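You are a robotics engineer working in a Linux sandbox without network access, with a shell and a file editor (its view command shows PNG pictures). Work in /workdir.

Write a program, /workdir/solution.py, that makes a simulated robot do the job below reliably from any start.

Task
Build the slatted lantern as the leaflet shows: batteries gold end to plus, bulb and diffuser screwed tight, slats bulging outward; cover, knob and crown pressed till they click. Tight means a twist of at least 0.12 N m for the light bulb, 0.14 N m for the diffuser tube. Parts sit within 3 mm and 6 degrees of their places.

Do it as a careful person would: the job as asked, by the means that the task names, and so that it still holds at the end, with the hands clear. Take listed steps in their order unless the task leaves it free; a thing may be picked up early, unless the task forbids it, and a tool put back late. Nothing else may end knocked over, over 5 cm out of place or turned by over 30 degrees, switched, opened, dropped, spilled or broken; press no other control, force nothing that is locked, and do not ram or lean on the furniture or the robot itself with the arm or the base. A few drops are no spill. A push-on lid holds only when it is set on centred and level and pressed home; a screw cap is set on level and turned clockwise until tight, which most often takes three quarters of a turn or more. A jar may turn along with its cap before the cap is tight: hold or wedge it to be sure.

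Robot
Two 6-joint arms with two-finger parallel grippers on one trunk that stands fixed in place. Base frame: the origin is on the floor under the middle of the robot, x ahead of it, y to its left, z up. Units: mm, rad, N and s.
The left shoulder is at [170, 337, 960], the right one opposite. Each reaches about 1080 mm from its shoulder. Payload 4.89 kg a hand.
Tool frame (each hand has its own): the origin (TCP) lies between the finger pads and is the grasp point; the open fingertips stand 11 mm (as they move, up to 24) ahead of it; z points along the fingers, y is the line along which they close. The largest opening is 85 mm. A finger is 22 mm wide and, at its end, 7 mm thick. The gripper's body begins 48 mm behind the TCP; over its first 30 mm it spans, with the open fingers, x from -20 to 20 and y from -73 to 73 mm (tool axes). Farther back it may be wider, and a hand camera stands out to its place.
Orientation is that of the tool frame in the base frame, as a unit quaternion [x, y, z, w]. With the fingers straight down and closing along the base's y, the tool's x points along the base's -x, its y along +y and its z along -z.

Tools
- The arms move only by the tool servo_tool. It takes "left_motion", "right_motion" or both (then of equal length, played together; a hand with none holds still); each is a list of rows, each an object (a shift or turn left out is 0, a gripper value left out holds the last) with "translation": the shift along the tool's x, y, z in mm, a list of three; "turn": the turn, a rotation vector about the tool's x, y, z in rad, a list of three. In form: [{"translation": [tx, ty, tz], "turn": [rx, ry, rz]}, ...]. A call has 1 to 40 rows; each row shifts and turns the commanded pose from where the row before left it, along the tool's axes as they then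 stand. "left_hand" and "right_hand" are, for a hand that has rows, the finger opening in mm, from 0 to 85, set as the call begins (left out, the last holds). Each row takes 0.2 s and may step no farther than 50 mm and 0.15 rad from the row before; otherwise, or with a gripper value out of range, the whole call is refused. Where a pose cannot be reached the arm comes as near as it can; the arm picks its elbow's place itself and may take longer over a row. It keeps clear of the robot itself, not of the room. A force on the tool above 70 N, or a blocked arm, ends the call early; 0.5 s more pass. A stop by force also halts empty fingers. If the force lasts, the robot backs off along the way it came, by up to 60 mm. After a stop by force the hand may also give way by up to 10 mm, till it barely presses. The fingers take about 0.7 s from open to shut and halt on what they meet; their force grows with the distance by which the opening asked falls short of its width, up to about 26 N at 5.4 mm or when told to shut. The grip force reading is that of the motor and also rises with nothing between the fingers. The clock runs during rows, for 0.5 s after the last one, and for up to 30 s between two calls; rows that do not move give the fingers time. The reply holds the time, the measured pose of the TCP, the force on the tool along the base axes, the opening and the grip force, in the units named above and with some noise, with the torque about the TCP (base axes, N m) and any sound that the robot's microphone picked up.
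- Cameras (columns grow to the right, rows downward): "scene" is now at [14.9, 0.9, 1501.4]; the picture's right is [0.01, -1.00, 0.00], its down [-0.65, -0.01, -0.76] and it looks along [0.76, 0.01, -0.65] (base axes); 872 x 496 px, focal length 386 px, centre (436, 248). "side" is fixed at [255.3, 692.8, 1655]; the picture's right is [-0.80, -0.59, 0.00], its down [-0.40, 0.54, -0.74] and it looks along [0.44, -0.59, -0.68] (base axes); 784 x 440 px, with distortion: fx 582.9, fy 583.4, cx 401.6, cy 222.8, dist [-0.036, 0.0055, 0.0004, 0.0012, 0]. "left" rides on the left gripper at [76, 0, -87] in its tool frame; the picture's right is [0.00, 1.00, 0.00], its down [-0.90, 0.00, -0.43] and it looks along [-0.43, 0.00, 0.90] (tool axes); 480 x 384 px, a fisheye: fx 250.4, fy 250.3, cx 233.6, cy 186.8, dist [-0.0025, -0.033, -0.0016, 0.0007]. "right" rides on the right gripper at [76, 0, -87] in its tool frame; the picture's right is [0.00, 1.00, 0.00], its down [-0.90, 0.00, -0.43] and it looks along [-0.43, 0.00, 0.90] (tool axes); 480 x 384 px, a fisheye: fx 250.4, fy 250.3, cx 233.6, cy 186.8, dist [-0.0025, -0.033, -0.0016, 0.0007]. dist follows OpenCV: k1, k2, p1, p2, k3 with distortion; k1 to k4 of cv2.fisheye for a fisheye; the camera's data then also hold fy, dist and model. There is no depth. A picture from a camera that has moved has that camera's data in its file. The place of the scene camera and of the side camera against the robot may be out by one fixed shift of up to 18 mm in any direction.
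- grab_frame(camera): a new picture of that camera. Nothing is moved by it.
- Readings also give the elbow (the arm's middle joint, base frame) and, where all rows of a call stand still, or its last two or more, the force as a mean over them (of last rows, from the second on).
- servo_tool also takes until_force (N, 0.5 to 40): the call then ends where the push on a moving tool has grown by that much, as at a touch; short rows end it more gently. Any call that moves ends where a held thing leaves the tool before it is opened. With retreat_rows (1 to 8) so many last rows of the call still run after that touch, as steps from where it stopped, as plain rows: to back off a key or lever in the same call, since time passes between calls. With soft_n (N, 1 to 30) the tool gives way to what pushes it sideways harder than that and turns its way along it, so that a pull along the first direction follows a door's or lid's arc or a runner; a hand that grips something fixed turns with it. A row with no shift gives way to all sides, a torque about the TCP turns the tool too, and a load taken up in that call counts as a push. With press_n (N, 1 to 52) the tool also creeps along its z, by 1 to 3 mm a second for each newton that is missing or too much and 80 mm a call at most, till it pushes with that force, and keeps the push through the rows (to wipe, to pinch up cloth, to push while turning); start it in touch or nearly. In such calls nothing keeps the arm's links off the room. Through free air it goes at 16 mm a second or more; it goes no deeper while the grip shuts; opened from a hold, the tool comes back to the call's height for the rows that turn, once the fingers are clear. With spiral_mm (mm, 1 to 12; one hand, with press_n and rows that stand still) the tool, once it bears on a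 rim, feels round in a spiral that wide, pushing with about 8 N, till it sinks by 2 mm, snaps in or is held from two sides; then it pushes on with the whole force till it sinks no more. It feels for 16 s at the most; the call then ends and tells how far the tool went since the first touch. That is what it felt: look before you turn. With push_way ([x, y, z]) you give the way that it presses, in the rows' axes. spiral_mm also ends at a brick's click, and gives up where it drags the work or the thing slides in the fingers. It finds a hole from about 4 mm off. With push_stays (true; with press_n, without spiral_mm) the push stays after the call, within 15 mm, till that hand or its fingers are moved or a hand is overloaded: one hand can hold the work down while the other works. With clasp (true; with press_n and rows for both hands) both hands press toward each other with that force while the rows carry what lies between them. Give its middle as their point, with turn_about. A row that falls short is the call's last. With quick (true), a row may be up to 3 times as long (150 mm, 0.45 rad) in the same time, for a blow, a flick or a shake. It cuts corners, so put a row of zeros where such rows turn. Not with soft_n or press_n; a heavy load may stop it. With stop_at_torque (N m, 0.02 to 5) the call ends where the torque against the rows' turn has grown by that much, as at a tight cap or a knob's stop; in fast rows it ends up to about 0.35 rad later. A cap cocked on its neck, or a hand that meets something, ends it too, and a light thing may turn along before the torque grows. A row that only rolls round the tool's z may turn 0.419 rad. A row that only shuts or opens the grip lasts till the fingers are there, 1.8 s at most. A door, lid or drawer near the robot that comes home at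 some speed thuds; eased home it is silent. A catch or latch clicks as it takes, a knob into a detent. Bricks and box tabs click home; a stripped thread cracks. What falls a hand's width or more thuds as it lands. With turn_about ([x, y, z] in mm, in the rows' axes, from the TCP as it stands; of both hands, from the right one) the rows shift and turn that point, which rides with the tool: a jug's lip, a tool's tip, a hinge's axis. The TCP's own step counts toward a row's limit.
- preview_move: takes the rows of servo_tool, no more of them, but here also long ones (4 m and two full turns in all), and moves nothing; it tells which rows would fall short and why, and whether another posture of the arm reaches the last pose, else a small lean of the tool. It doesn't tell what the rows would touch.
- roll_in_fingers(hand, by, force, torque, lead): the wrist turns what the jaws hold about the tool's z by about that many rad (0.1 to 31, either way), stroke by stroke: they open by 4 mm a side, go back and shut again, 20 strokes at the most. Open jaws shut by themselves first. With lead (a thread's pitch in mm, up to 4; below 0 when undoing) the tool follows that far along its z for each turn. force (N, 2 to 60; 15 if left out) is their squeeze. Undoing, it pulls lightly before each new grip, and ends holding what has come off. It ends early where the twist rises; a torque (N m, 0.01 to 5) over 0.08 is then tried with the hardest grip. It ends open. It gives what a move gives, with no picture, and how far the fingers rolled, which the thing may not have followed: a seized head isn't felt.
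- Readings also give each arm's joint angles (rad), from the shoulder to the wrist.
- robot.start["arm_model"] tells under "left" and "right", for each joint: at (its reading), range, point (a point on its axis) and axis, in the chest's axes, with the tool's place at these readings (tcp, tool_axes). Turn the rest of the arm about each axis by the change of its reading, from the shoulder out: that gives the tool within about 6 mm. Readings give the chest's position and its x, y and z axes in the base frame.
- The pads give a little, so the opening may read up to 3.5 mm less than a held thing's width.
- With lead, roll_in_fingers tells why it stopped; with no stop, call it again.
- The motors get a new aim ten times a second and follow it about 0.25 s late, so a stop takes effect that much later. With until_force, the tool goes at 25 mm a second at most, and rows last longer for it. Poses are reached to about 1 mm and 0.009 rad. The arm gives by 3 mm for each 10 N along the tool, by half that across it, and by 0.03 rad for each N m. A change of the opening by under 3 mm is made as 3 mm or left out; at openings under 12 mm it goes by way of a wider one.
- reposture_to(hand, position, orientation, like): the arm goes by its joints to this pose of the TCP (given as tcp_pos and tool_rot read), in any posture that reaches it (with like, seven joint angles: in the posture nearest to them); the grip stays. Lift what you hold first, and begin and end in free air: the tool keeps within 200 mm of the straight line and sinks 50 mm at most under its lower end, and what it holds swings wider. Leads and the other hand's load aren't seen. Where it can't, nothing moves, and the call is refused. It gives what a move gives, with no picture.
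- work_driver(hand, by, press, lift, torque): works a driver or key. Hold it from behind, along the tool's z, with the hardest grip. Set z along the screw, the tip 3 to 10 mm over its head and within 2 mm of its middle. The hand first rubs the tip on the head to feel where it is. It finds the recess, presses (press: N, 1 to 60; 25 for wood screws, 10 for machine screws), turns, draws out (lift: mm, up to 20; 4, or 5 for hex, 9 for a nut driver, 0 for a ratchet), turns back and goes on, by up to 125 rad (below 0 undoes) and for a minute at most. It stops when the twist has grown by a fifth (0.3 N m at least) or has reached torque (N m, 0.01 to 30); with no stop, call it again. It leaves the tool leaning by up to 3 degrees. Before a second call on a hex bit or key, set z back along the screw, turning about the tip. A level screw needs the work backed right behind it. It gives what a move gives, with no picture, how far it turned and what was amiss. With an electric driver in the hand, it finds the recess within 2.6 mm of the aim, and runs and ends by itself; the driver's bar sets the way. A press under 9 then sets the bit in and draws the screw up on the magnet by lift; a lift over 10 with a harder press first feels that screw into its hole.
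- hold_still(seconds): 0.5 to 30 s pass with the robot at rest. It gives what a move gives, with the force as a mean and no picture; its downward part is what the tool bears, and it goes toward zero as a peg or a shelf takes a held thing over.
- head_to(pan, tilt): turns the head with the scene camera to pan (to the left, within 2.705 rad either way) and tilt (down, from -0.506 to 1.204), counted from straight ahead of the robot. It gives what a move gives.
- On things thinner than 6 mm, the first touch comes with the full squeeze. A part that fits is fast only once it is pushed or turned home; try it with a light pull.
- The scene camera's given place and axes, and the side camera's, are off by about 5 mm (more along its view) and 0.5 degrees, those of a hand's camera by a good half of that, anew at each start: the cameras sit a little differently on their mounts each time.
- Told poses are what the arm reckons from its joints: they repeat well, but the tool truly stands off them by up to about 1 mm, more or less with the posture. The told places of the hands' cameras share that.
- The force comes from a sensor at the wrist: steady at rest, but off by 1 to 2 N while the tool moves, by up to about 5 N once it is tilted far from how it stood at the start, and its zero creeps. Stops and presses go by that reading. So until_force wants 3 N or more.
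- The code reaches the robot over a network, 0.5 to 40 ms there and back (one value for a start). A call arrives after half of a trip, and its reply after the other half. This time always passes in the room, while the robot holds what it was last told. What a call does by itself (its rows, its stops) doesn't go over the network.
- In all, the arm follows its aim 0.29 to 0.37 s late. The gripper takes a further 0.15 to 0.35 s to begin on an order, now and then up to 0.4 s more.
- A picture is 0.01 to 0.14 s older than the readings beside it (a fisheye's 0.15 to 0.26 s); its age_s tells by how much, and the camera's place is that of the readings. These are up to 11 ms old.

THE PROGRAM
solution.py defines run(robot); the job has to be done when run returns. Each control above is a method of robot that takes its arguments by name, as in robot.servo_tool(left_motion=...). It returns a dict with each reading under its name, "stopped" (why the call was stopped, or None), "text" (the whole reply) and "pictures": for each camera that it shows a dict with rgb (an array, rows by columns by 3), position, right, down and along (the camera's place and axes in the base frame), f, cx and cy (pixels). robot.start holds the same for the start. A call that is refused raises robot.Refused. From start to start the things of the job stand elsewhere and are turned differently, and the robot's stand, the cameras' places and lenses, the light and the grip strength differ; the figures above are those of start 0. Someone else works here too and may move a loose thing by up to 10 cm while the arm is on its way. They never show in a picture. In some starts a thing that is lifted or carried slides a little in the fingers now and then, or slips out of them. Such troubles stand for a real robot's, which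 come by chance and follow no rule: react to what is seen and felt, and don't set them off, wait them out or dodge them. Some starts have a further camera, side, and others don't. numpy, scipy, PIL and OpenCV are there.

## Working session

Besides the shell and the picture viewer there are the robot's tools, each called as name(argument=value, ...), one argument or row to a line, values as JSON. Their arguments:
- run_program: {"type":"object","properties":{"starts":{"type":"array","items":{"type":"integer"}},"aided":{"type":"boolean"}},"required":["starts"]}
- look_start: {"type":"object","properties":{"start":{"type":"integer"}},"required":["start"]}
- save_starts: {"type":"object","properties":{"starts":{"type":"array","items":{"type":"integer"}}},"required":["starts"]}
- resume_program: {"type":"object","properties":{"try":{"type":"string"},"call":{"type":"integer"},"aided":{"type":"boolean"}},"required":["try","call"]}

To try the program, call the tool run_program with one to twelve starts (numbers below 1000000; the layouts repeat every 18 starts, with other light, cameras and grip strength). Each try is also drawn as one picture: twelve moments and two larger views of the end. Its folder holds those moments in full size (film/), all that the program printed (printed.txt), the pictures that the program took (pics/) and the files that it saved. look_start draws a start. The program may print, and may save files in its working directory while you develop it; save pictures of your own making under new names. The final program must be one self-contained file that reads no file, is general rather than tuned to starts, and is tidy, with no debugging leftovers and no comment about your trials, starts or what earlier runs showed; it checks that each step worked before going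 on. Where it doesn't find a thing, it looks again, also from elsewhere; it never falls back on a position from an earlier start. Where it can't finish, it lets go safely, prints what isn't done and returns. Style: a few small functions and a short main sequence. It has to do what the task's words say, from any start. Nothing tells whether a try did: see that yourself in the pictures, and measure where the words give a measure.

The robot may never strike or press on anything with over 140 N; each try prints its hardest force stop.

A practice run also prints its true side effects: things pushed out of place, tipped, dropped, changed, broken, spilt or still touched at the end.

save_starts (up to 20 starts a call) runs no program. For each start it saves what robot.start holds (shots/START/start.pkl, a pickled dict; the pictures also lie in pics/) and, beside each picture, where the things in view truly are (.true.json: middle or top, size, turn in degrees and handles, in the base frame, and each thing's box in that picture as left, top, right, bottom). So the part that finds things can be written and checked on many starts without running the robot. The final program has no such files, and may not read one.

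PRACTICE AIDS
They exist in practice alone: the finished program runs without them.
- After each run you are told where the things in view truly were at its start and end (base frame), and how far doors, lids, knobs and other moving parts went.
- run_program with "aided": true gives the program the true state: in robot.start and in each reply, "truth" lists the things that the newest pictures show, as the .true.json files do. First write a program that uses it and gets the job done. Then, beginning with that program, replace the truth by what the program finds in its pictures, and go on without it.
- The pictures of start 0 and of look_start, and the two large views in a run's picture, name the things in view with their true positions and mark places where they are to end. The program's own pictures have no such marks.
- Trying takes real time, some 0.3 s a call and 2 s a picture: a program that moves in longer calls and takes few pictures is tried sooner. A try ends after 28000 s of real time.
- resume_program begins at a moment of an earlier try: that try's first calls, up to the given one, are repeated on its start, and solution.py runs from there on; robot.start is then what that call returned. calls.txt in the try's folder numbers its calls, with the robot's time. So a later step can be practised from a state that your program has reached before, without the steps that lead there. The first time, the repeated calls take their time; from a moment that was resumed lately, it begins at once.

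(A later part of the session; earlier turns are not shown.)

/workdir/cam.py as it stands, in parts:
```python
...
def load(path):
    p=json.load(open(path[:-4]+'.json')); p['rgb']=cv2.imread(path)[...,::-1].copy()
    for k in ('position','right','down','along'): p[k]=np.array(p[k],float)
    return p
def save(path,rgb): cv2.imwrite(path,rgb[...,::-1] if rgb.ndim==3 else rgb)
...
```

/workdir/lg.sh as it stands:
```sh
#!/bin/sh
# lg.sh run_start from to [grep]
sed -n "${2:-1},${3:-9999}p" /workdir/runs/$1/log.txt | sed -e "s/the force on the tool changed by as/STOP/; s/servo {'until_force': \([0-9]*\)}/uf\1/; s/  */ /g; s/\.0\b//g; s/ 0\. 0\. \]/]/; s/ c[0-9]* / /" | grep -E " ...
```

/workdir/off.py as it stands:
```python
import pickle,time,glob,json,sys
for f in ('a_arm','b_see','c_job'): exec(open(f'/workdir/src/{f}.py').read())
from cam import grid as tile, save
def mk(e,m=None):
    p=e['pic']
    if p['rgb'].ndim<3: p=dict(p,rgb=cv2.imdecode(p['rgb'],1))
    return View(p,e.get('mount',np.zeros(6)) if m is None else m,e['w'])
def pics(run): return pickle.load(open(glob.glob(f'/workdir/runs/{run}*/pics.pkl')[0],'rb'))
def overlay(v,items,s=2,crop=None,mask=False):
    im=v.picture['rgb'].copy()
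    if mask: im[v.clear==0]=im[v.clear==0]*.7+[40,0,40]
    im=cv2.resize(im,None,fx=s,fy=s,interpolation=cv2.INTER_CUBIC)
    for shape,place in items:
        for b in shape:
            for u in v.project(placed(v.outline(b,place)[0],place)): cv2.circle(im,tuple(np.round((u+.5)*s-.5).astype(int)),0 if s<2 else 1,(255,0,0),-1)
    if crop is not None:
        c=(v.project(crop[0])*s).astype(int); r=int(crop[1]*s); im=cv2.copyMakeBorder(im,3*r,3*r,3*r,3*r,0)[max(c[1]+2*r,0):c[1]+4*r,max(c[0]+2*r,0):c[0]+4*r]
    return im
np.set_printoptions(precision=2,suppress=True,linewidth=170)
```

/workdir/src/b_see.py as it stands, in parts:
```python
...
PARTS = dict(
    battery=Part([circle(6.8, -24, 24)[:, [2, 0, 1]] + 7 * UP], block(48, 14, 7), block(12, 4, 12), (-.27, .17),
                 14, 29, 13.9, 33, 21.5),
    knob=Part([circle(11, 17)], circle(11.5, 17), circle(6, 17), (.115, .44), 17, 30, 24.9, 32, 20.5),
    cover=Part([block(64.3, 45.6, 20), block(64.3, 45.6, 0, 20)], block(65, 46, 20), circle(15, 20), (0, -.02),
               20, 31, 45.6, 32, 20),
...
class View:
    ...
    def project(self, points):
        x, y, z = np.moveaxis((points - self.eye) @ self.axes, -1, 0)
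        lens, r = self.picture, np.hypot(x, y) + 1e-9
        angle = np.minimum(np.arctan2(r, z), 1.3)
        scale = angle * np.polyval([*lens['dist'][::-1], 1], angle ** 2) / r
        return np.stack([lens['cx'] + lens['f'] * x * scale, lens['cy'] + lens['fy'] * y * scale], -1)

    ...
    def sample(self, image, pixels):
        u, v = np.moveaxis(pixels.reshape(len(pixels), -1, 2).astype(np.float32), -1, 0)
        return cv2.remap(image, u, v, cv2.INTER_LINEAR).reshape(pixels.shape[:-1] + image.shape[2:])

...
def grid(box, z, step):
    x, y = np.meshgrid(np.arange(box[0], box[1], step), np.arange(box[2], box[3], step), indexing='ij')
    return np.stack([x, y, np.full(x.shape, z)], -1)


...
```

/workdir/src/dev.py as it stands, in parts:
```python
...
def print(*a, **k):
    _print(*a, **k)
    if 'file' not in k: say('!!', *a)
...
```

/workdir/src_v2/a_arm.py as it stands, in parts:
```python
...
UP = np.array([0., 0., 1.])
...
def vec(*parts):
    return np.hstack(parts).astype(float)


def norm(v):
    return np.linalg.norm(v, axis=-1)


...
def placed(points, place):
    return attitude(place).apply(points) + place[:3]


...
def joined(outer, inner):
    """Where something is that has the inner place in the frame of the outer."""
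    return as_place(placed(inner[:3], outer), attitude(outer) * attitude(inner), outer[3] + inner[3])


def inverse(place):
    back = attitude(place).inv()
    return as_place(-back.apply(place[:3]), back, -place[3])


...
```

run_program(
  starts=[19,20,22,23,25,26,30,31,32,35],
  aided=true,
)

```text
start 19: the program ran to its end; ended at 1517 s after 809 calls; force stops 0; side effects: none; picture: runs/017_start19/film.png
truly, at the start (base frame, mm): lantern base middle [730.0, -42.0, 773.0], turned -94.0 degrees; pale slat middle [779.0, 277.0, 816.0], turned 180.0 degrees; dark slat middle [779.0, 147.0, 816.0], turned -180.0 degrees; pale slat middle [779.0, 235.0, 816.0], turned -180.0 degrees; dark slat middle [779.0, 103.0, 816.0], turned -180.0 degrees; pale slat middle [779.0, 191.0, 816.0], turned -180.0 degrees; dark slat middle [679.0, 277.0, 816.0], turned 180.0 degrees; pale slat middle [679.0, 189.0, 816.0], turned 180.0 degrees; dark slat middle [679.0, 235.0, 816.0], turned -180.0 degrees; pale slat middle [679.0, 103.0, 816.0], turned -180.0 degrees; dark slat middle [679.0, 145.0, 816.0], turned 180.0 degrees; reflector ring middle [693.0, -230.0, 750.0], turned -90.0 degrees; lantern battery middle [679.0, -414.0, 751.0], turned -90.0 degrees; lantern battery middle [629.0, -414.0, 751.0], turned -90.0 degrees; battery cover middle [674.0, -304.0, 754.0], turned 38.0 degrees; dimmer knob middle [630.0, -230.0, 752.0], turned -90.0 degrees
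truly, at the end (base frame, mm): lantern base middle [726.0, -43.0, 773.0], turned -93.0 degrees; pale slat middle [701.0, -78.0, 832.0], turned -147.0 degrees; dark slat middle [803.0, -84.0, 831.0], turned -39.0 degrees; pale slat middle [705.0, -5.0, 831.0], turned 141.0 degrees; dark slat middle [807.0, -10.0, 831.0], turned 33.0 degrees; pale slat middle [776.0, 14.0, 831.0], turned 69.0 degrees; dark slat middle [691.0, -42.0, 831.0], turned 177.0 degrees; pale slat middle [771.0, -106.0, 831.0], turned -75.0 degrees; dark slat middle [732.0, -103.0, 831.0], turned -111.0 degrees; pale slat middle [817.0, -48.0, 831.0], turned -3.0 degrees; dark slat middle [738.0, 16.0, 831.0], turned 106.0 degrees; reflector ring middle [754.0, -44.0, 794.0], turned -90.0 degrees; lantern battery middle [656.0, -11.0, 768.0], turned -93.0 degrees; lantern battery middle [638.0, -10.0, 768.0], turned -93.0 degrees; battery cover middle [647.0, -11.0, 770.0], turned 87.0 degrees; dimmer knob middle [643.0, -89.0, 769.0], turned -3.0 degrees

start 20: the program ran to its end; ended at 1523 s after 826 calls; force stops 0; side effects: none; picture: runs/017_start20/film.png
truly, at the start (base frame, mm): lantern base middle [746.0, -5.0, 773.0], turned -87.0 degrees; pale slat middle [771.0, 317.0, 816.0], turned 175.0 degrees; dark slat middle [759.0, 188.0, 816.0], turned 175.0 degrees; pale slat middle [767.0, 276.0, 816.0], turned 175.0 degrees; dark slat middle [755.0, 144.0, 816.0], turned 175.0 degrees; pale slat middle [763.0, 232.0, 816.0], turned 175.0 degrees; dark slat middle [672.0, 326.0, 816.0], turned 175.0 degrees; pale slat middle [664.0, 238.0, 816.0], turned 175.0 degrees; dark slat middle [668.0, 285.0, 816.0], turned 175.0 degrees; pale slat middle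 [656.0, 153.0, 816.0], turned 175.0 degrees; dark slat middle [660.0, 195.0, 816.0], turned 175.0 degrees; reflector ring middle [693.0, -180.0, 750.0], turned -90.0 degrees; lantern battery middle [679.0, -364.0, 751.0], turned -90.0 degrees; lantern battery middle [629.0, -364.0, 751.0], turned -90.0 degrees; battery cover middle [624.0, -246.0, 754.0], turned -88.0 degrees; dimmer knob middle [630.0, -180.0, 752.0], turned -90.0 degrees
truly, at the end (base frame, mm): lantern base middle [746.0, -6.0, 773.0], turned -87.0 degrees; pale slat middle [725.0, -44.0, 831.0], turned -141.0 degrees; dark slat middle [827.0, -38.0, 831.0], turned -33.0 degrees; pale slat middle [721.0, 30.0, 831.0], turned 147.0 degrees; dark slat middle [823.0, 35.0, 831.0], turned 39.0 degrees; pale slat middle [790.0, 56.0, 831.0], turned 75.0 degrees; dark slat middle [711.0, -8.0, 831.0], turned -177.0 degrees; pale slat middle [797.0, -63.0, 831.0], turned -69.0 degrees; dark slat middle [758.0, -65.0, 831.0], turned -105.0 degrees; pale slat middle [837.0, -1.0, 831.0], turned 3.0 degrees; dark slat middle [751.0, 54.0, 831.0], turned 111.0 degrees; reflector ring middle [774.0, -5.0, 794.0], turned -89.0 degrees; lantern battery middle [672.0, 19.0, 768.0], turned -87.0 degrees; lantern battery middle [655.0, 18.0, 768.0], turned -87.0 degrees; battery cover middle [664.0, 17.0, 770.0], turned -87.0 degrees; dimmer knob middle [668.0, -61.0, 769.0], turned -86.0 degrees

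start 22: the program ran to its end; ended at 306 s after 199 calls; force stops 0; side effects: none; picture: runs/017_start22/film.png
truly, at the start (base frame, mm): lantern base middle [844.0, 10.0, 773.0], turned -86.0 degrees; pale slat middle [879.0, 327.0, 816.0], turned 180.0 degrees; dark slat middle [879.0, 197.0, 816.0], turned -180.0 degrees; pale slat middle [879.0, 285.0, 816.0], turned -180.0 degrees; dark slat middle [879.0, 153.0, 816.0], turned -180.0 degrees; pale slat middle [879.0, 241.0, 816.0], turned -180.0 degrees; dark slat middle [779.0, 327.0, 816.0], turned 180.0 degrees; pale slat middle [779.0, 239.0, 816.0], turned 180.0 degrees; dark slat middle [779.0, 285.0, 816.0], turned -180.0 degrees; pale slat middle [779.0, 153.0, 816.0], turned -180.0 degrees; dark slat middle [779.0, 195.0, 816.0], turned 180.0 degrees; reflector ring middle [795.0, -188.0, 750.0], turned -90.0 degrees; lantern battery middle [782.0, -372.0, 751.0], turned -90.0 degrees; lantern battery middle [732.0, -372.0, 751.0], turned -90.0 degrees; battery cover middle [772.0, -278.0, 754.0], turned 146.0 degrees; dimmer knob middle [732.0, -188.0, 752.0], turned -90.0 degrees
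truly, at the end (base frame, mm): lantern base middle [844.0, 10.0, 773.0], turned -86.0 degrees; pale slat middle [879.0, 327.0, 816.0], turned 180.0 degrees; dark slat middle [879.0, 197.0, 816.0], turned -180.0 degrees; pale slat middle [879.0, 285.0, 816.0], turned -180.0 degrees; dark slat middle [879.0, 153.0, 816.0], turned -180.0 degrees; pale slat middle [879.0, 241.0, 816.0], turned -180.0 degrees; dark slat middle [779.0, 327.0, 816.0], turned 180.0 degrees; pale slat middle [779.0, 239.0, 816.0], turned 180.0 degrees; dark slat middle [779.0, 285.0, 816.0], turned -180.0 degrees; pale slat middle [779.0, 153.0, 816.0], turned -180.0 degrees; dark slat middle [779.0, 195.0, 816.0], turned 180.0 degrees; reflector ring middle [795.0, -188.0, 750.0], turned -90.0 degrees; lantern battery middle [762.0, 30.0, 771.0], turned 127.0 degrees; lantern battery middle [779.0, 33.0, 773.0], turned -58.0 degrees; battery cover middle [772.0, -278.0, 754.0], turned 146.0 degrees; dimmer knob middle [732.0, -188.0, 752.0], turned -90.0 degrees
fit_battery: the battery slipped out of the fingers
fit_battery: the fingers did not close on the battery
fit_battery: the battery slipped out of the fingers
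fit_battery: the battery is not where it was seen
Not done: the battery is not where it was seen. Missing: ['battery', 'knob', 'cover', 'ring', 'bulb', 'tube', 'crown', 'slat']

start 23: the program ran to its end; ended at 1558 s after 847 calls; force stops 0; side effects: none; picture: runs/017_start23/film.png
truly, at the start (base frame, mm): lantern base middle [784.0, -6.0, 773.0], turned 90.0 degrees; pale slat middle [836.0, 327.0, 816.0], turned -175.0 degrees; dark slat middle [848.0, 198.0, 816.0], turned -175.0 degrees; pale slat middle [840.0, 286.0, 816.0], turned -175.0 degrees; dark slat middle [852.0, 155.0, 816.0], turned -175.0 degrees; pale slat middle [844.0, 242.0, 816.0], turned -175.0 degrees; dark slat middle [737.0, 318.0, 816.0], turned -175.0 degrees; pale slat middle [744.0, 231.0, 816.0], turned -175.0 degrees; dark slat middle [740.0, 277.0, 816.0], turned -175.0 degrees; pale slat middle [752.0, 146.0, 816.0], turned -175.0 degrees; dark slat middle [748.0, 187.0, 816.0], turned -175.0 degrees; reflector ring middle [793.0, -180.0, 750.0], turned -90.0 degrees; lantern battery middle [779.0, -364.0, 751.0], turned -90.0 degrees; lantern battery middle [729.0, -364.0, 751.0], turned -90.0 degrees; battery cover middle [735.0, -268.0, 754.0], turned -90.0 degrees; dimmer knob middle [730.0, -180.0, 752.0], turned -90.0 degrees
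truly, at the end (base frame, mm): lantern base middle [757.0, -5.0, 773.0], turned 93.0 degrees; pale slat middle [667.0, -10.0, 831.0], turned -177.0 degrees; dark slat middle [752.0, -65.0, 831.0], turned -69.0 degrees; pale slat middle [715.0, -68.0, 832.0], turned -105.0 degrees; dark slat middle [745.0, 54.0, 831.0], turned 75.0 degrees; pale slat middle [707.0, 52.0, 831.0], turned 111.0 degrees; dark slat middle [680.0, -47.0, 831.0], turned -141.0 degrees; pale slat middle [783.0, -41.0, 831.0], turned -33.0 degrees; dark slat middle [676.0, 28.0, 831.0], turned 147.0 degrees; pale slat middle [778.0, 33.0, 831.0], turned 39.0 degrees; dark slat middle [792.0, -3.0, 831.0], turned 3.0 degrees; reflector ring middle [729.0, -7.0, 794.0], turned -90.0 degrees; lantern battery middle [849.0, -29.0, 768.0], turned 94.0 degrees; lantern battery middle [831.0, -30.0, 768.0], turned 93.0 degrees; battery cover middle [840.0, -28.0, 770.0], turned -87.0 degrees; dimmer knob middle [835.0, 49.0, 769.0], turned 3.0 degrees

start 25: the program ran to its end; ended at 1614 s after 866 calls; force stops 0; side effects: none; picture: runs/017_start25/film.png
truly, at the start (base frame, mm): lantern base middle [782.0, 62.0, 773.0], turned -89.0 degrees; pale slat middle [855.0, 380.0, 816.0], turned -180.0 degrees; dark slat middle [856.0, 250.0, 816.0], turned -180.0 degrees; pale slat middle [855.0, 338.0, 816.0], turned -180.0 degrees; dark slat middle [856.0, 206.0, 816.0], turned -180.0 degrees; pale slat middle [856.0, 294.0, 816.0], turned -180.0 degrees; dark slat middle [755.0, 379.0, 816.0], turned -180.0 degrees; pale slat middle [756.0, 291.0, 816.0], turned -180.0 degrees; dark slat middle [755.0, 338.0, 816.0], turned -180.0 degrees; pale slat middle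 [756.0, 206.0, 816.0], turned -180.0 degrees; dark slat middle [756.0, 247.0, 816.0], turned -180.0 degrees; reflector ring middle [793.0, -130.0, 750.0], turned -90.0 degrees; lantern battery middle [779.0, -314.0, 751.0], turned -90.0 degrees; lantern battery middle [729.0, -314.0, 751.0], turned -90.0 degrees; battery cover middle [775.0, -201.0, 754.0], turned -7.0 degrees; dimmer knob middle [730.0, -130.0, 752.0], turned -90.0 degrees
truly, at the end (base frame, mm): lantern base middle [764.0, 65.0, 773.0], turned -94.0 degrees; pale slat middle [739.0, 29.0, 831.0], turned -148.0 degrees; dark slat middle [840.0, 22.0, 831.0], turned -40.0 degrees; pale slat middle [744.0, 103.0, 831.0], turned 140.0 degrees; dark slat middle [845.0, 96.0, 831.0], turned 32.0 degrees; pale slat middle [807.0, 2.0, 831.0], turned -76.0 degrees; dark slat middle [769.0, 4.0, 831.0], turned -112.0 degrees; pale slat middle [816.0, 121.0, 831.0], turned 68.0 degrees; dark slat middle [729.0, 65.0, 832.0], turned 176.0 degrees; pale slat middle [855.0, 59.0, 831.0], turned -4.0 degrees; dark slat middle [777.0, 124.0, 831.0], turned 104.0 degrees; reflector ring middle [792.0, 62.0, 794.0], turned -94.0 degrees; lantern battery middle [694.0, 98.0, 768.0], turned -94.0 degrees; lantern battery middle [677.0, 99.0, 768.0], turned -94.0 degrees; battery cover middle [685.0, 98.0, 770.0], turned -94.0 degrees; dimmer knob middle [680.0, 20.0, 769.0], turned -4.0 degrees

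start 26: the program ran to its end; ended at 1590 s after 850 calls; force stops 0; side effects: none; picture: runs/017_start26/film.png
truly, at the start (base frame, mm): lantern base middle [800.0, 1.0, 773.0], turned -86.0 degrees; pale slat middle [864.0, 322.0, 816.0], turned 174.0 degrees; dark slat middle [851.0, 194.0, 816.0], turned 174.0 degrees; pale slat middle [859.0, 281.0, 816.0], turned 174.0 degrees; dark slat middle [847.0, 150.0, 816.0], turned 174.0 degrees; pale slat middle [855.0, 238.0, 816.0], turned 174.0 degrees; dark slat middle [764.0, 332.0, 816.0], turned 174.0 degrees; pale slat middle [755.0, 245.0, 816.0], turned 174.0 degrees; dark slat middle [760.0, 291.0, 816.0], turned 174.0 degrees; pale slat middle [747.0, 160.0, 816.0], turned 174.0 degrees; dark slat middle [751.0, 201.0, 816.0], turned 174.0 degrees; reflector ring middle [800.0, -182.0, 750.0], turned -89.0 degrees; lantern battery middle [789.0, -366.0, 751.0], turned -89.0 degrees; lantern battery middle [739.0, -367.0, 751.0], turned -89.0 degrees; battery cover middle [765.0, -259.0, 754.0], turned -14.0 degrees; dimmer knob middle [737.0, -183.0, 752.0], turned -89.0 degrees
truly, at the end (base frame, mm): lantern base middle [754.0, 1.0, 773.0], turned -89.0 degrees; pale slat middle [732.0, -37.0, 831.0], turned -143.0 degrees; dark slat middle [762.0, 61.0, 831.0], turned 109.0 degrees; pale slat middle [731.0, 37.0, 831.0], turned 145.0 degrees; dark slat middle [833.0, 39.0, 831.0], turned 37.0 degrees; pale slat middle [803.0, -59.0, 831.0], turned -71.0 degrees; dark slat middle [719.0, 0.0, 831.0], turned -179.0 degrees; pale slat middle [801.0, 61.0, 831.0], turned 73.0 degrees; dark slat middle [764.0, -59.0, 831.0], turned -107.0 degrees; pale slat middle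 [846.0, 2.0, 831.0], turned 1.0 degrees; dark slat middle [834.0, -35.0, 831.0], turned -35.0 degrees; reflector ring middle [782.0, 0.0, 794.0], turned -89.0 degrees; lantern battery middle [682.0, 28.0, 768.0], turned -89.0 degrees; lantern battery middle [664.0, 28.0, 768.0], turned -90.0 degrees; battery cover middle [673.0, 27.0, 770.0], turned -89.0 degrees; dimmer knob middle [674.0, -51.0, 769.0], turned 1.0 degrees

start 30: the program ran to its end; ended at 1548 s after 848 calls; force stops 0; side effects: none; picture: runs/017_start30/film.png
truly, at the start (base frame, mm): lantern base middle [841.0, 60.0, 773.0], turned -87.0 degrees; pale slat middle [875.0, 383.0, 816.0], turned 173.0 degrees; dark slat middle [860.0, 254.0, 816.0], turned 173.0 degrees; pale slat middle [870.0, 342.0, 816.0], turned 173.0 degrees; dark slat middle [855.0, 211.0, 816.0], turned 173.0 degrees; pale slat middle [865.0, 298.0, 816.0], turned 173.0 degrees; dark slat middle [776.0, 394.0, 816.0], turned 173.0 degrees; pale slat middle [766.0, 307.0, 816.0], turned 173.0 degrees; dark slat middle [771.0, 353.0, 816.0], turned 173.0 degrees; pale slat middle [756.0, 222.0, 816.0], turned 173.0 degrees; dark slat middle [761.0, 263.0, 816.0], turned 173.0 degrees; reflector ring middle [793.0, -130.0, 750.0], turned -90.0 degrees; lantern battery middle [779.0, -314.0, 751.0], turned -90.0 degrees; lantern battery middle [729.0, -314.0, 751.0], turned -90.0 degrees; battery cover middle [743.0, -236.0, 754.0], turned -173.0 degrees; dimmer knob middle [730.0, -130.0, 752.0], turned -90.0 degrees
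truly, at the end (base frame, mm): lantern base middle [765.0, 60.0, 773.0], turned -89.0 degrees; pale slat middle [742.0, 23.0, 831.0], turned -143.0 degrees; dark slat middle [774.0, 121.0, 832.0], turned 109.0 degrees; pale slat middle [741.0, 97.0, 831.0], turned 145.0 degrees; dark slat middle [843.0, 99.0, 831.0], turned 37.0 degrees; pale slat middle [815.0, 1.0, 832.0], turned -71.0 degrees; dark slat middle [729.0, 60.0, 831.0], turned -180.0 degrees; pale slat middle [811.0, 121.0, 831.0], turned 73.0 degrees; dark slat middle [774.0, 0.0, 831.0], turned -107.0 degrees; pale slat middle [855.0, 62.0, 831.0], turned 1.0 degrees; dark slat middle [844.0, 24.0, 831.0], turned -35.0 degrees; reflector ring middle [793.0, 60.0, 794.0], turned -84.0 degrees; lantern battery middle [692.0, 88.0, 768.0], turned -90.0 degrees; lantern battery middle [674.0, 88.0, 768.0], turned -90.0 degrees; battery cover middle [683.0, 87.0, 770.0], turned -89.0 degrees; dimmer knob middle [684.0, 9.0, 769.0], turned 0.0 degrees

start 31: the program ran to its end; ended at 1664 s after 879 calls; force stops 0; side effects: none; picture: runs/017_start31/film.png
truly, at the start (base frame, mm): lantern base middle [898.0, -36.0, 773.0], turned -91.0 degrees; pale slat middle [896.0, 300.0, 816.0], turned -173.0 degrees; dark slat middle [911.0, 172.0, 816.0], turned -173.0 degrees; pale slat middle [901.0, 259.0, 816.0], turned -173.0 degrees; dark slat middle [917.0, 128.0, 816.0], turned -173.0 degrees; pale slat middle [906.0, 216.0, 816.0], turned -173.0 degrees; dark slat middle [796.0, 288.0, 816.0], turned -173.0 degrees; pale slat middle [807.0, 201.0, 816.0], turned -173.0 degrees; dark slat middle [801.0, 247.0, 816.0], turned -173.0 degrees; pale slat middle [817.0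, 116.0, 816.0], turned -173.0 degrees; dark slat middle [812.0, 157.0, 816.0], turned -173.0 degrees; reflector ring middle [845.0, -224.0, 750.0], turned -90.0 degrees; lantern battery middle [830.0, -408.0, 751.0], turned -90.0 degrees; lantern battery middle [780.0, -408.0, 751.0], turned -90.0 degrees; battery cover middle [787.0, -311.0, 754.0], turned -90.0 degrees; dimmer knob middle [782.0, -223.0, 752.0], turned -90.0 degrees
truly, at the end (base frame, mm): lantern base middle [735.0, -36.0, 772.0], turned -90.0 degrees; pale slat middle [710.0, -73.0, 830.0], turned -145.0 degrees; dark slat middle [742.0, 23.0, 830.0], turned 108.0 degrees; pale slat middle [711.0, 1.0, 830.0], turned 144.0 degrees; dark slat middle [812.0, -74.0, 831.0], turned -36.0 degrees; pale slat middle [780.0, -96.0, 831.0], turned -72.0 degrees; dark slat middle [699.0, -36.0, 830.0], turned 180.0 degrees; pale slat middle [781.0, 23.0, 831.0], turned 72.0 degrees; dark slat middle [741.0, -96.0, 830.0], turned -108.0 degrees; pale slat middle [824.0, -37.0, 832.0], turned 0.0 degrees; dark slat middle [813.0, 0.0, 831.0], turned 36.0 degrees; reflector ring middle [762.0, -36.0, 793.0], turned -92.0 degrees; lantern battery middle [663.0, -7.0, 765.0], turned -91.0 degrees; lantern battery middle [645.0, -7.0, 765.0], turned -91.0 degrees; battery cover middle [654.0, -7.0, 768.0], turned -91.0 degrees; dimmer knob middle [653.0, -85.0, 766.0], turned -1.0 degrees
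fit_cap: the cover is not where it was seen

start 32: the program ran to its end; ended at 1540 s after 806 calls; force stops 0; side effects: none; picture: runs/017_start32/film.png
truly, at the start (base frame, mm): lantern base middle [795.0, 40.0, 773.0], turned -90.0 degrees; pale slat middle [819.0, 397.0, 816.0], turned 177.0 degrees; dark slat middle [813.0, 267.0, 816.0], turned 177.0 degrees; pale slat middle [817.0, 355.0, 816.0], turned 177.0 degrees; dark slat middle [811.0, 223.0, 816.0], turned 177.0 degrees; pale slat middle [815.0, 311.0, 816.0], turned 177.0 degrees; dark slat middle [719.0, 401.0, 816.0], turned 177.0 degrees; pale slat middle [715.0, 313.0, 816.0], turned 177.0 degrees; dark slat middle [717.0, 360.0, 816.0], turned 177.0 degrees; pale slat middle [711.0, 228.0, 816.0], turned 177.0 degrees; dark slat middle [713.0, 269.0, 816.0], turned 177.0 degrees; reflector ring middle [743.0, -130.0, 750.0], turned -90.0 degrees; lantern battery middle [729.0, -314.0, 751.0], turned -90.0 degrees; lantern battery middle [679.0, -314.0, 751.0], turned -90.0 degrees; battery cover middle [704.0, -204.0, 754.0], turned 14.0 degrees; dimmer knob middle [680.0, -130.0, 752.0], turned -90.0 degrees
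truly, at the end (base frame, mm): lantern base middle [776.0, 40.0, 773.0], turned -90.0 degrees; pale slat middle [754.0, 1.0, 832.0], turned -144.0 degrees; dark slat middle [855.0, 3.0, 831.0], turned -36.0 degrees; pale slat middle [752.0, 75.0, 832.0], turned 144.0 degrees; dark slat middle [855.0, 77.0, 831.0], turned 36.0 degrees; pale slat middle [823.0, 100.0, 831.0], turned 72.0 degrees; dark slat middle [741.0, 40.0, 831.0], turned -180.0 degrees; pale slat middle [823.0, -20.0, 831.0], turned -72.0 degrees; dark slat middle [785.0, -20.0, 831.0], turned -108.0 degrees; pale slat middle [867.0, 40.0, 831.0], turned 0.0 degrees; dark slat middle [783.0, 99.0, 832.0], turned 108.0 degrees; reflector ring middle [803.0, 39.0, 794.0], turned -90.0 degrees; lantern battery middle [704.0, 68.0, 768.0], turned -90.0 degrees; lantern battery middle [686.0, 68.0, 768.0], turned -90.0 degrees; battery cover middle [695.0, 68.0, 770.0], turned 90.0 degrees; dimmer knob middle [695.0, -10.0, 769.0], turned 0.0 degrees

start 35: the program ran to its end; ended at 1885 s after 1149 calls; force stops 0; side effects: none; picture: runs/017_start35/film.png
truly, at the start (base frame, mm): lantern base middle [834.0, 53.0, 773.0], turned -86.0 degrees; pale slat middle [855.0, 399.0, 816.0], turned -177.0 degrees; dark slat middle [861.0, 270.0, 816.0], turned -177.0 degrees; pale slat middle [857.0, 358.0, 816.0], turned -177.0 degrees; dark slat middle [864.0, 226.0, 816.0], turned -177.0 degrees; pale slat middle [859.0, 314.0, 816.0], turned -177.0 degrees; dark slat middle [755.0, 394.0, 816.0], turned -177.0 degrees; pale slat middle [759.0, 306.0, 816.0], turned -177.0 degrees; dark slat middle [757.0, 353.0, 816.0], turned -177.0 degrees; pale slat middle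 [764.0, 221.0, 816.0], turned -177.0 degrees; dark slat middle [762.0, 262.0, 816.0], turned -177.0 degrees; reflector ring middle [793.0, -130.0, 750.0], turned -90.0 degrees; lantern battery middle [779.0, -314.0, 751.0], turned -90.0 degrees; lantern battery middle [729.0, -314.0, 751.0], turned -90.0 degrees; battery cover middle [756.0, -237.0, 754.0], turned -99.0 degrees; dimmer knob middle [730.0, -130.0, 752.0], turned -90.0 degrees
truly, at the end (base frame, mm): lantern base middle [772.0, 53.0, 773.0], turned -88.0 degrees; pale slat middle [912.0, 421.0, 754.0], turned 92.0 degrees; dark slat middle [862.0, 268.0, 815.0], turned -177.0 degrees; pale slat middle [747.0, 89.0, 831.0], turned 146.0 degrees; dark slat middle [864.0, 224.0, 815.0], turned -177.0 degrees; pale slat middle [822.0, -5.0, 831.0], turned -70.0 degrees; dark slat middle [755.0, 395.0, 815.0], turned -177.0 degrees; pale slat middle [817.0, 115.0, 831.0], turned 74.0 degrees; dark slat middle [757.0, 351.0, 815.0], turned -177.0 degrees; pale slat middle [863.0, 57.0, 831.0], turned 2.0 degrees; dark slat middle [762.0, 263.0, 815.0], turned -177.0 degrees; reflector ring middle [799.0, 54.0, 794.0], turned -91.0 degrees; lantern battery middle [699.0, 79.0, 768.0], turned -88.0 degrees; lantern battery middle [681.0, 78.0, 768.0], turned -88.0 degrees; battery cover middle [690.0, 78.0, 770.0], turned -88.0 degrees; dimmer knob middle [693.0, 0.0, 769.0], turned 2.0 degrees
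fit_slat: the slat does not go onto its mount
fit_slat: the slat is not to be seen
fit_slat: the slat is not to be seen
fit_slat: the slat is not to be seen
Not done: the slat is not to be seen. Missing: ['crown', 'slat']
```

```bash
cd /workdir; ./lg.sh 017_start22 7 60; echo; ./lg.sh 017_start35 1 9999 | grep -v ' base \[' | awk '/DONE fit_tube/{f=1} f' | cut -c1-110 | awk '/dip/{printf "%s ", $0; next}{print}' | sed 's/\[[0-9]*s p[0-9]*\] dip//g' | head -40
```

```text
[67s p19] survey ba[ 783 -372] ba[ 733 -372] kn[ 732 -189] co[ 772 -278] ri[ 795 -188] bu[ 863 -187] tu[ 937 -191] cr[ 899 -342]
[67s p19] DONE draw_near
[86s p21] part battery [ 782.11 -372.27 745.15 4.71 0. ] 0.76 true [782, -372, 751] y-90 t9
[96s p21] servo {} [ 797.9 -108.3 815.7] F [ 1. -1.1 -0.9] Tz 0 w 0 the held thing left the tool; the co 
[96s p21] !! fit_battery: the battery slipped out of the fingers
[106s p23] base [871.61 11.88] 0.0684 0.95 
[106s p23] find_base [871.61 11.88 741.15 0.07]
[112s p26] survey ba[ 733 -372] ba[ 815 -103] kn[ 732 -189] co[ 772 -278] ri[ 795 -188] bu[ 862 -187] tu[ 937 -192] cr[ 899 -342]
[126s p28] part battery [817.4 -97.93 745.15 1.75 0. ] 0.64 true [818, -101, 747] y99 t176
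[133s p28] !! fit_battery: the fingers did not close on the battery
[144s p30] base [871.67 11.76] 0.0682 0.95 
[144s p30] find_base [871.67 11.76 741.15 0.07]
[150s p33] survey ba[ 733 -372] ba[812 -99] kn[ 732 -189] co[ 772 -278] ri[ 796 -188] bu[ 863 -187] tu[ 937 -192] cr[ 899 -342]
[164s p35] part battery [ 814.77 -102.12 741.15 1.82 0. ] 0.47 true [815, -101, 747] y100 t166
[179s p35] servo {} [769.4 32.8 827.9] F [ 0.7 0. -0.5] Tz 0 w 0 the held thing left the tool; the co 
[179s p35] !! fit_battery: the battery slipped out of the fingers
[187s p37] base [871.64 11.63] 0.0684 0.95 
[187s p37] find_base [871.64 11.63 741.15 0.07]
[193s p40] survey ba[ 733 -372] kn[ 732 -189] co[ 772 -278] ri[ 795 -188] bu[ 863 -187] tu[ 937 -192] cr[ 899 -342]
[213s p42] part battery [ 732.09 -372.45 745.15 4.71 0. ] 0.78 true [732, -372, 751] y-90 t9
[232s p42] carried to z 60
[232s p43] base [870.93 11.63] 0.0656 0.83 
[241s p44] base [870.53 11.45] 0.0659 0.77 
[250s p44] touch [0.1 0.1 7. ] S
[265s p44] pressed 16 off 5.1
[274s p44] pressed 26 off 2.5
[287s p44] pressed 36 off 2.3
[304s p46] !! fit_battery: the battery is not where it was seen
[306s p46] !! Not done: the battery is not where it was seen. Missing: ['battery', 'knob', 'cover', 'ring', 'bulb', 'tube', 'crown', 'slat']

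[786s p49] DONE fit_tube
[801s p51] part slat [773.77 218.99 743.56 0.04 -0.03] 0.91 true [764, 221, 816] y-177 t1
[823s p51] carried to z 62
[841s p53] touch [ 0.3 -0.2 -2. ] S
 [ 0.1 0.1 -5.8]  [851s p53] in -18
[854s p53] DONE fit_slat pale 0
[868s p55] part slat [769.05 306.8 743.56 0.04 -0. ] 0.89 true [759, 307, 815] y-177 t0
[884s p55] carried to z 61
[897s p57] touch [-0.1 0.7 -1.8] S
 [-0.1 0.1 -5.9]  [912s p57] in -17.8
[915s p57] DONE fit_slat pale 1.2566370614359172
[927s p59] part slat [869.11 311.97 743.56 0.04 -0. ] 0.88 true [859, 313, 815] y-177 t0
[949s p59] carried to z 63
[962s p61] touch [ 0.3 -0.6 -1.6] S
 [ 0.3 0.2 -6.5]  [973s p61] in -17.7
[976s p61] DONE fit_slat pale 5.026548245743669
[989s p63] part slat [867.18 354.95 743.56 0.03 -0.01] 0.92 true [857, 356, 815] y-177 t0
[1007s p63] carried to z 61
[1023s p65] touch [-0.1 0.2 -1.8] S
 [-0.3 0.1 -6.3]  [1037s p65] in -17.9
[1040s p65] DONE fit_slat pale 2.5132741228718345
[1052s p67] part slat [864.64 399.3 743.56 0.03 -0. ] 0.90 true [855, 400, 815] y-177 t0
[1073s p67] carried to z 61
[1089s p69] touch [-0.6 -0.8 8.9] S
 [ 0. -0.2 -0.1] S  [-0.7 0.3 -0.2] S  [-0.2 -0.1 -0.6] S  [ 0.4 -0.7 -0.9] S  [ 0.4 0.2 -1.1] S  [-0.3 -0.3 -0.7] S  [ 0.3 -0.1 -0.8] S  [-0.4 0. -1. ] S  [ 0.4 -0.3 -1. ] S  [-0. -0.4 -1. ] S  [ 0.4 0.2 -0.9] S  [ 0.3 -0.7 -1.1] S  [ 0.4 0.4 -0.8] S  [-0.2 -0.1 -1. ] S  [-0.1 -0.1 -0.9] S  [ 0.5 0.5 -1. ] S  [ 0. -0.1 -1. ] S  [ 0.1 0.2 -0.9] S  [ 0. 0.2 -1. ] S  [ 0.2 0. -1. ] S  [-0.1 0.7 -1. ] S  [-0.7 -0.3 -1.1] S  [ 0. 0. -1.] S  [ 0.2 0.4 -0.8] S  [-0. -0.2 -1.1] S  [ 0. 0.1 -0.9] S  [ 0.1 0.1 -1.1] S  [ 0. -1.1 -1.2] S  [ 0.5 0. -1. ] S [1318s p69] NOT in 10.8
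[1322s p69] carried to z 73
[1340s p71] touch [-1.1 0.1 7.9] S
 [-0.7 -0.2 -0.1] S  [ 0.1 -0. 0. ] S  [-0.1 -0. -0.1] S  [-0.6 -0.3 -0.1] S  [ 0.6 -0. 0.3] S  [-0.3 -0. -0.2] S  [-0.2 -0.1 0. ] S  [-0.2 -0.1 -0.1] S  [-0.1 -0.2 -0.1] S  [-0.1 0.1 -0.2] S  [-0.2 -0.1 0. ] S  [0.5 0.5 0.1] S  [-0.7 0. -0.2] S  [-0.1 -0.8 0. ] S  [ 0. -0.2 0. ] S [1452s p71] NOT in 10.4
[1455s p71] carried to z 72
[1470s p73] touch [-0.3 0.3 7.9] S
 [0.4 0.3 0. ] S  [-0.3 -0.2 -0.2] S  [-0.3 0.1 -0.1] S  [ 0.4 -0.1 -0.4] S  [0.3 0.5 0. ] S  [ 0.3 0.2 -0.1] S  [ 0.3 -0.1 -0.4] S  [ 0.2 -0.2 -0.2] S  [ 0.7 -0.2 0. ] S  [ 0.4 -0.4 -0.2] S  [-0.1 -0.2 -0.2] S  [-0.3 0.4 -0.2] S  [-0.3 -0.7 -0.4] S  [-1. -0.7 -0.1] S  [-0.1 -0.2 -0.5] S [1594s p73] NOT in 10.6
[1597s p73] carried to z 73
[1616s p75] touch [-0.1 0.4 7.7] S
 [-0.8 -0.1 0.2] S  [ 0.3 -0.4 0. ] S  [ 0.2 -0.4 0.1] S  [-0.3 -0.5 -0.2] S  [0.2 0.2 0.1] S  [-0.1 -0.6 0.2] S  [ 0.5 0.1 -0.3] S  [-0.2 0.4 0. ] S  [ 0.2 0.3 -0.2] S  [ 0.8 -0.1 -0.1] S  [-0.7 -0.9 -0.4] S  [-0.3 -0.2 -0.4] S  [0.2 0.5 0.1] S  [0.1 0.2 0. ] S  [ 0.3 0.4 -0.3] S [1747s p75] NOT in 9.8
[1749s p75] !! fit_slat: the slat does not go onto its mount
[1758s p75] carried to z 98
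[1775s p77] find_base [798.52 53.69 741.43 0.04]
[1781s p80] survey dsl[874 224] dsl[766 350] dsl[771 263] dsl[871 268] dsl[764 394]
[1790s p83] survey dsl[766 350] dsl[771 263] dsl[874 224] dsl[871 268] dsl[764 394]
[1798s p86] survey dsl[766 351] dsl[871 269] dsl[874 223] dsl[772 263] dsl[764 397]
```

View /workdir/runs/017_start22/film.png

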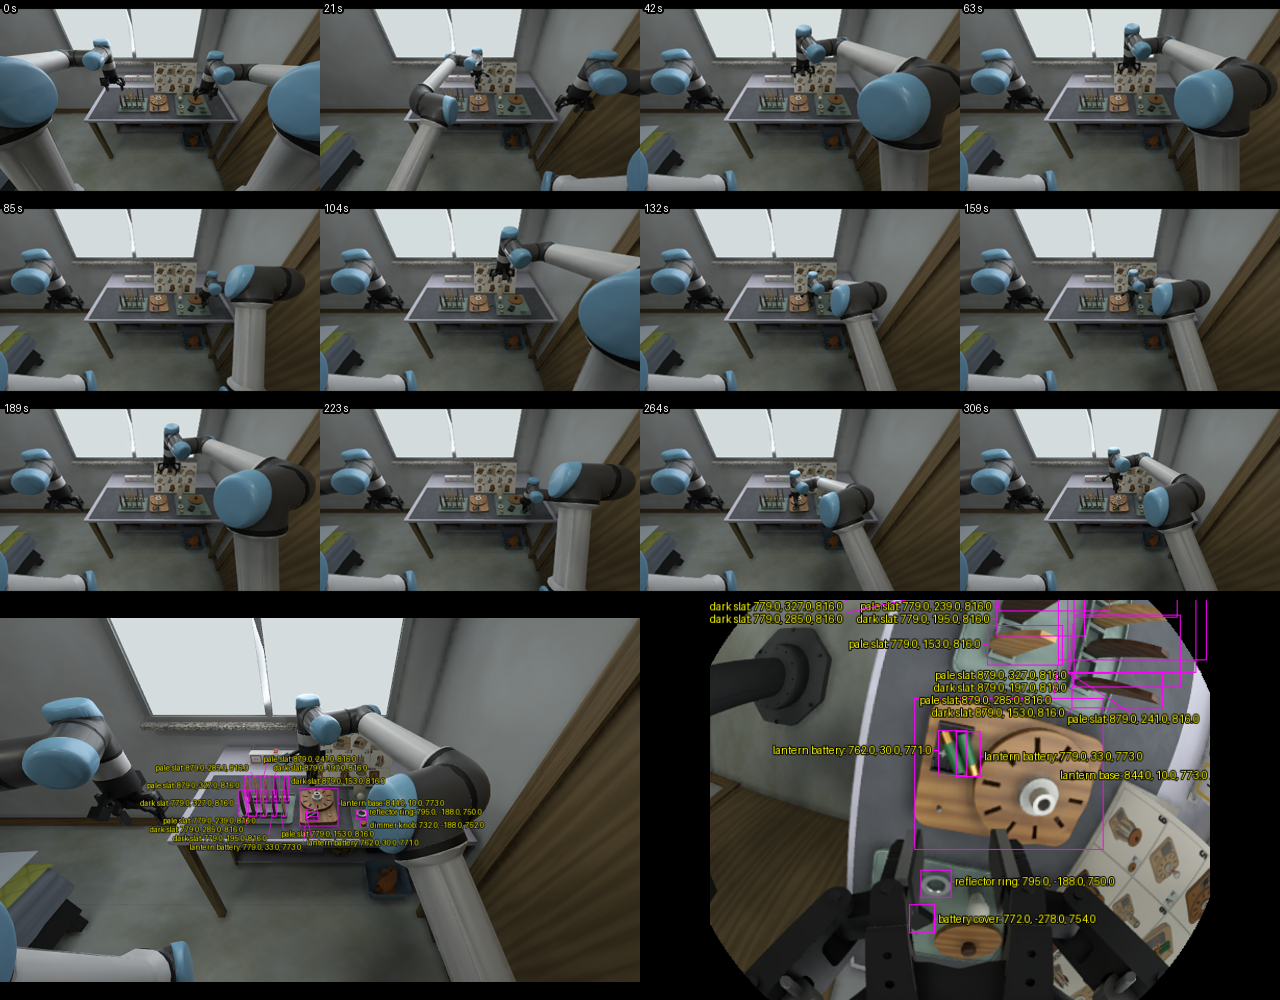

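```bash
cd /workdir && cat > t11.py <<'E'
from off import *
P=pics('017_start35')
ims=[]
for k in (67,68,69,71):
    e=P[k]; v=mk(e); items=[]
    if e['held']: items.append((PARTS['slat'].shape, joined(e['place'],e['held'][3])))
    ims.append(overlay(v,items,s=1.4))
    T=[t for t in e['truth'] if 'slat' in t['name']]; t=min(T,key=lambda t:norm(vec(t['centre'])-e['place'][:3]+58*UP))
    print(k,e['caller'],e['place'], t['centre'],t['yaw'],t['tilt'],t['foot_top_z'], placed(vec(t['centre']),inverse(e['place'])), e['w'])
save('v/a.png',tile(ims,2))
for r in glob.glob('runs/01[67]_start*'):
    P=pickle.load(open(r+'/pics.pkl','rb')); out=[]
    for k,e in enumerate(P):
        if e['held'] and e['held'][0]=='slat' and P[k-1]['held']:
            T=[t for t in e['truth'] if 'slat' in t['name']]; t=min(T,key=lambda t:norm(vec(t['centre'])-e['place'][:3]+58*UP))
            h=placed(vec(t['centre']),inverse(e['place'])); out.append((k,h,t['tilt']))
    if out:
        m=np.median([h for _,h,_ in out],0)
        print(r[5:],m.round(1),[(k,(h-m).round(1).tolist(),t) for k,h,t in out if norm(h-m)>2.2])
E
python3 t11.py
```

```text
67 pick [864.9  399.5  925.     0.03  -0.01  -0.  ] [855.0, 400.0, 815.0] -177.0 0 [744.0, 887.0] [ -10.31    1.42 -109.95] 20.8
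68 bring [758.4   20.9  931.2    0.67   0.01  -0.  ] [739.0, 6.0, 849.0] -141.0 10 [775.0, 922.0] [-24.88   0.23 -82.08] 4.8
69 bring [757.3   20.8  933.2    0.67   0.01  -0.  ] [738.0, 6.0, 851.0] -141.0 10 [777.0, 924.0] [-24.74   0.25 -82.08] 4.8
71 bring [757.1   21.8  932.9    0.67   0.    -0.01] [736.0, 4.0, 852.0] -141.0 13 [778.0, 925.0] [-28.05  -0.62 -80.74] 4.8
016_start3 [-10.6   0.1 -57.9] []
017_start25 [-10.7  -0.1 -58.2] [(61, [1.3, -0.3, -19.5], 0), (69, [1.8, 1.0, -4.2], 1)]
016_start6 [-11.1  -0.1 -57.2] []
016_start10 [-10.4  -0.2 -57.2] [(61, [0.9, -0.5, -4.7], 1)]
016_start16 [-10.6   0.1 -57.8] []
017_start23 [-10.4  -0.2 -57.5] []
016_start15 [-10.4  -0.2 -56.5] []
017_start19 [-10.8  -0.  -57.8] []
016_start11 [-10.7  -0.  -58.3] [(59, [2.0, 0.0, -5.0], 1)]
017_start32 [-11.1  -0.1 -57.6] []
017_start26 [-11.    0.2 -58.1] [(77, [-0.0, -0.2, -15.9], 0)]
016_start0 [-11.3  -0.1 -57.8] [(53, [0.5, -0.1, -2.6], 1), (73, [0.9, 0.6, -4.1], 1)]
017_start20 [-10.6   0.1 -57.8] []
017_start30 [-11.1  -0.  -57.5] [(53, [1.3, 0.1, -3.4], 1), (57, [-0.0, -0.1, -2.8], 0), (61, [0.3, 0.1, -4.1], 0)]
017_start31 [-11.3   0.  -60.7] [(84, [-4.8, 1.3, 0.7], 3)]
016_start9 [-10.1   0.1 -57.9] [(53, [0.0, 0.5, -21.3], 0), (57, [-0.5, -0.1, 2.7], 0), (100, [1.4, 0.6, -3.1], 1)]
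017_start35 [-27.8  -0.4 -81.4] [(53, [16.6, 0.3, 25.2], 0), (57, [16.7, 1.2, 25.2], 0), (61, [17.0, -0.6, 24.9], 0), (65, [17.3, 1.4, 23.7], 0), (69, [3.0, 0.7, -0.7], 10)]
```

View /workdir/v/a.png

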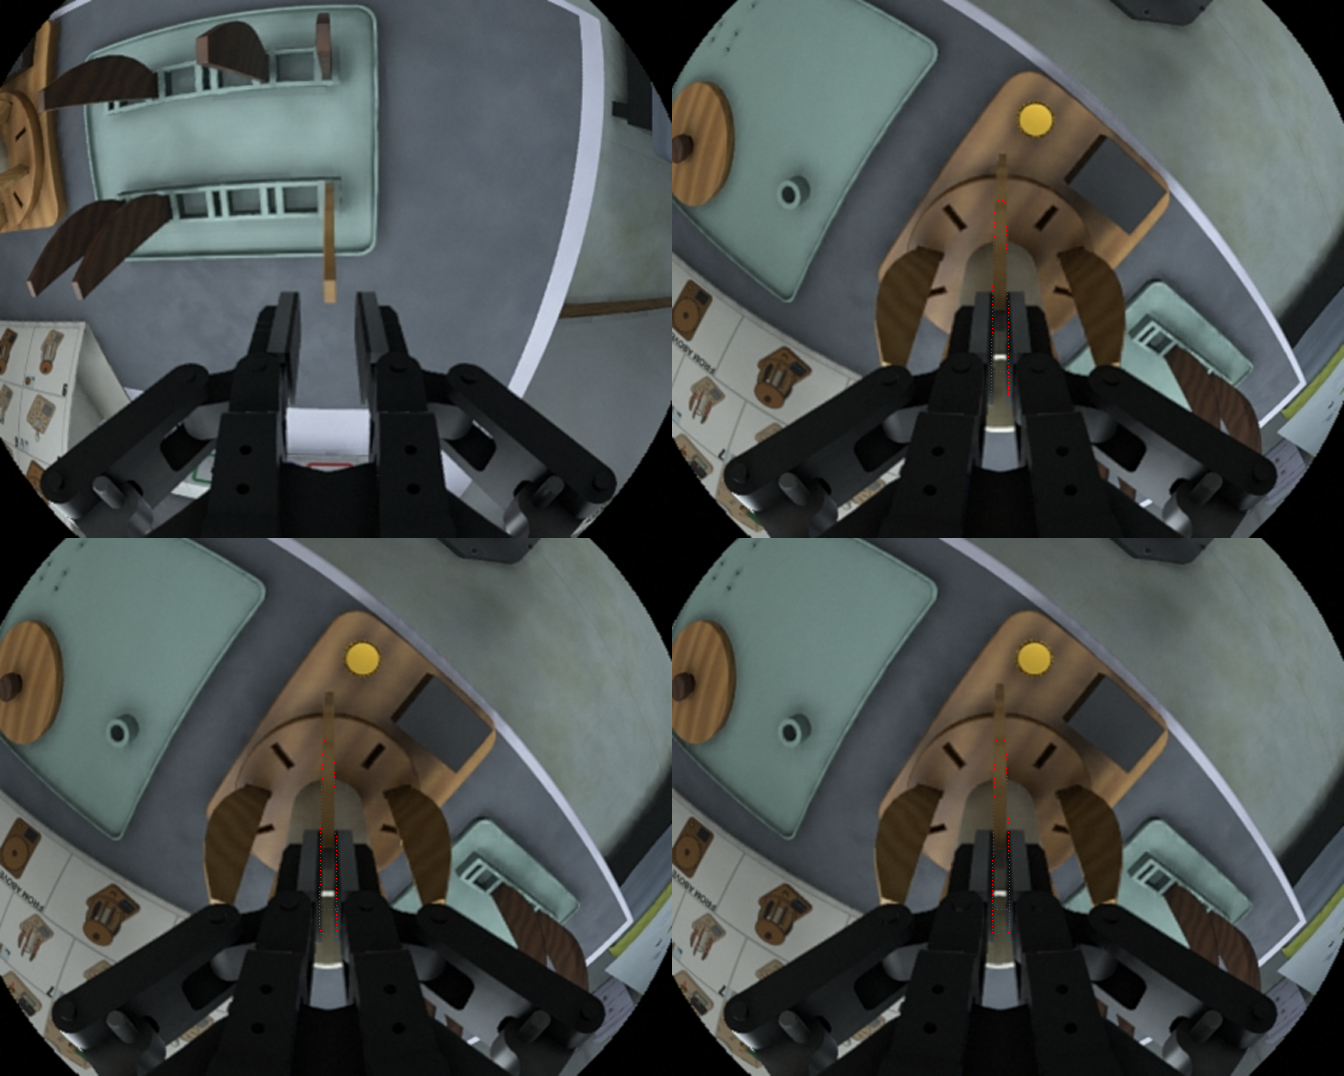

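```bash
cd /workdir
cat > t11.py <<'E'
from off import *
P=pics('017_start20')
def ortho(v,c,z,r=40,s=6):
    g=grid((c[0]-r,c[0]+r,c[1]-r,c[1]+r),z,1/s); return np.clip(v.sample(v.rgb,v.project(g))*1.2,0,255).astype(np.uint8)
ims=[]
for k in (21,24,25): ims.append(ortho(mk(P[k]),(679,-364),745,r=36))
bu=[t for t in P[44]['loose']]; print([(k,e['caller'],e['held'] and e['held'][0]) for k,e in enumerate(P[:52]) if k>19])
print(P[41]['loose'])
for k in (45,46,47): ims.append(ortho(mk(P[k]),(761,-180),750,r=36))
save('v/a.png',tile(ims,3))
E
python3 t11.py | cut -c1-1200
```

```text
[(20, 'pick', None), (21, 'pick', None), (22, 'bring', 'battery'), (23, 'bring', 'battery'), (24, 'pick', None), (25, 'pick', None), (26, 'bring', 'battery'), (27, 'bring', 'battery'), (28, 'pick', None), (29, 'pick', None), (30, 'bring', 'knob'), (31, 'bring', 'knob'), (32, 'pick', None), (33, 'pick', None), (34, 'bring', 'cover'), (35, 'bring', 'cover'), (36, 'pick', None), (37, 'pick', None), (38, 'bring', 'ring'), (39, 'bring', 'ring'), (40, 'pick', None), (41, 'pick', None), (42, 'bring', 'bulb'), (43, 'bring', 'bulb'), (44, 'pick', None), (45, 'pick', None), (46, 'bring', 'tube'), (47, 'bring', 'tube'), (48, 'pick', None), (49, 'pick', None), (50, 'bring', 'slat'), (51, 'bring', 'slat')]
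[('slat', 'pale', array([666.75, 151.3 , 744.49,  -0.12,  -0.02,   0.  ])), ('slat', 'pale', array([674.05, 239.49, 744.49,  -0.06,   0.02,   0.  ])), ('slat', 'pale', array([777.85, 273.48, 744.49,  -0.08,  -0.02,   0.  ])), ('slat', 'pale', array([773.9 , 229.69, 744.49,  -0.07,  -0.02,   0.  ])), ('slat', 'pale', array([781.74, 317.71, 744.49,  -0.09,   0.02,   0.  ])), ('slat', 'dark', array([670.37, 195.32, 744.49,  -0.11,   0.02,   0.  ])), ('slat', 'dark', array([766.32, 141.92, 744.49,  -0.11,  -0.02,   0.  ])), ('slat', 'dark', array([682.24, 326.48, 744.49,  -0.09,   0.02,   0.  ])), ('slat', 'dark', array([678.28, 283.12, 744.49,  -0.11,  -0.01,   0.  ])), ('slat', 'dark', array([770.36, 185.14, 744.49,  -0.12,  -0.02,   0.  ])), ('tube', '', array([ 834.  , -184.6 ,  744.28,   -0.01,    0.  ,    0.  ])), ('crown', '', array([ 795.04, -334.96,  744.28,   -0.01,    0.  ,    0.  ]))]
```

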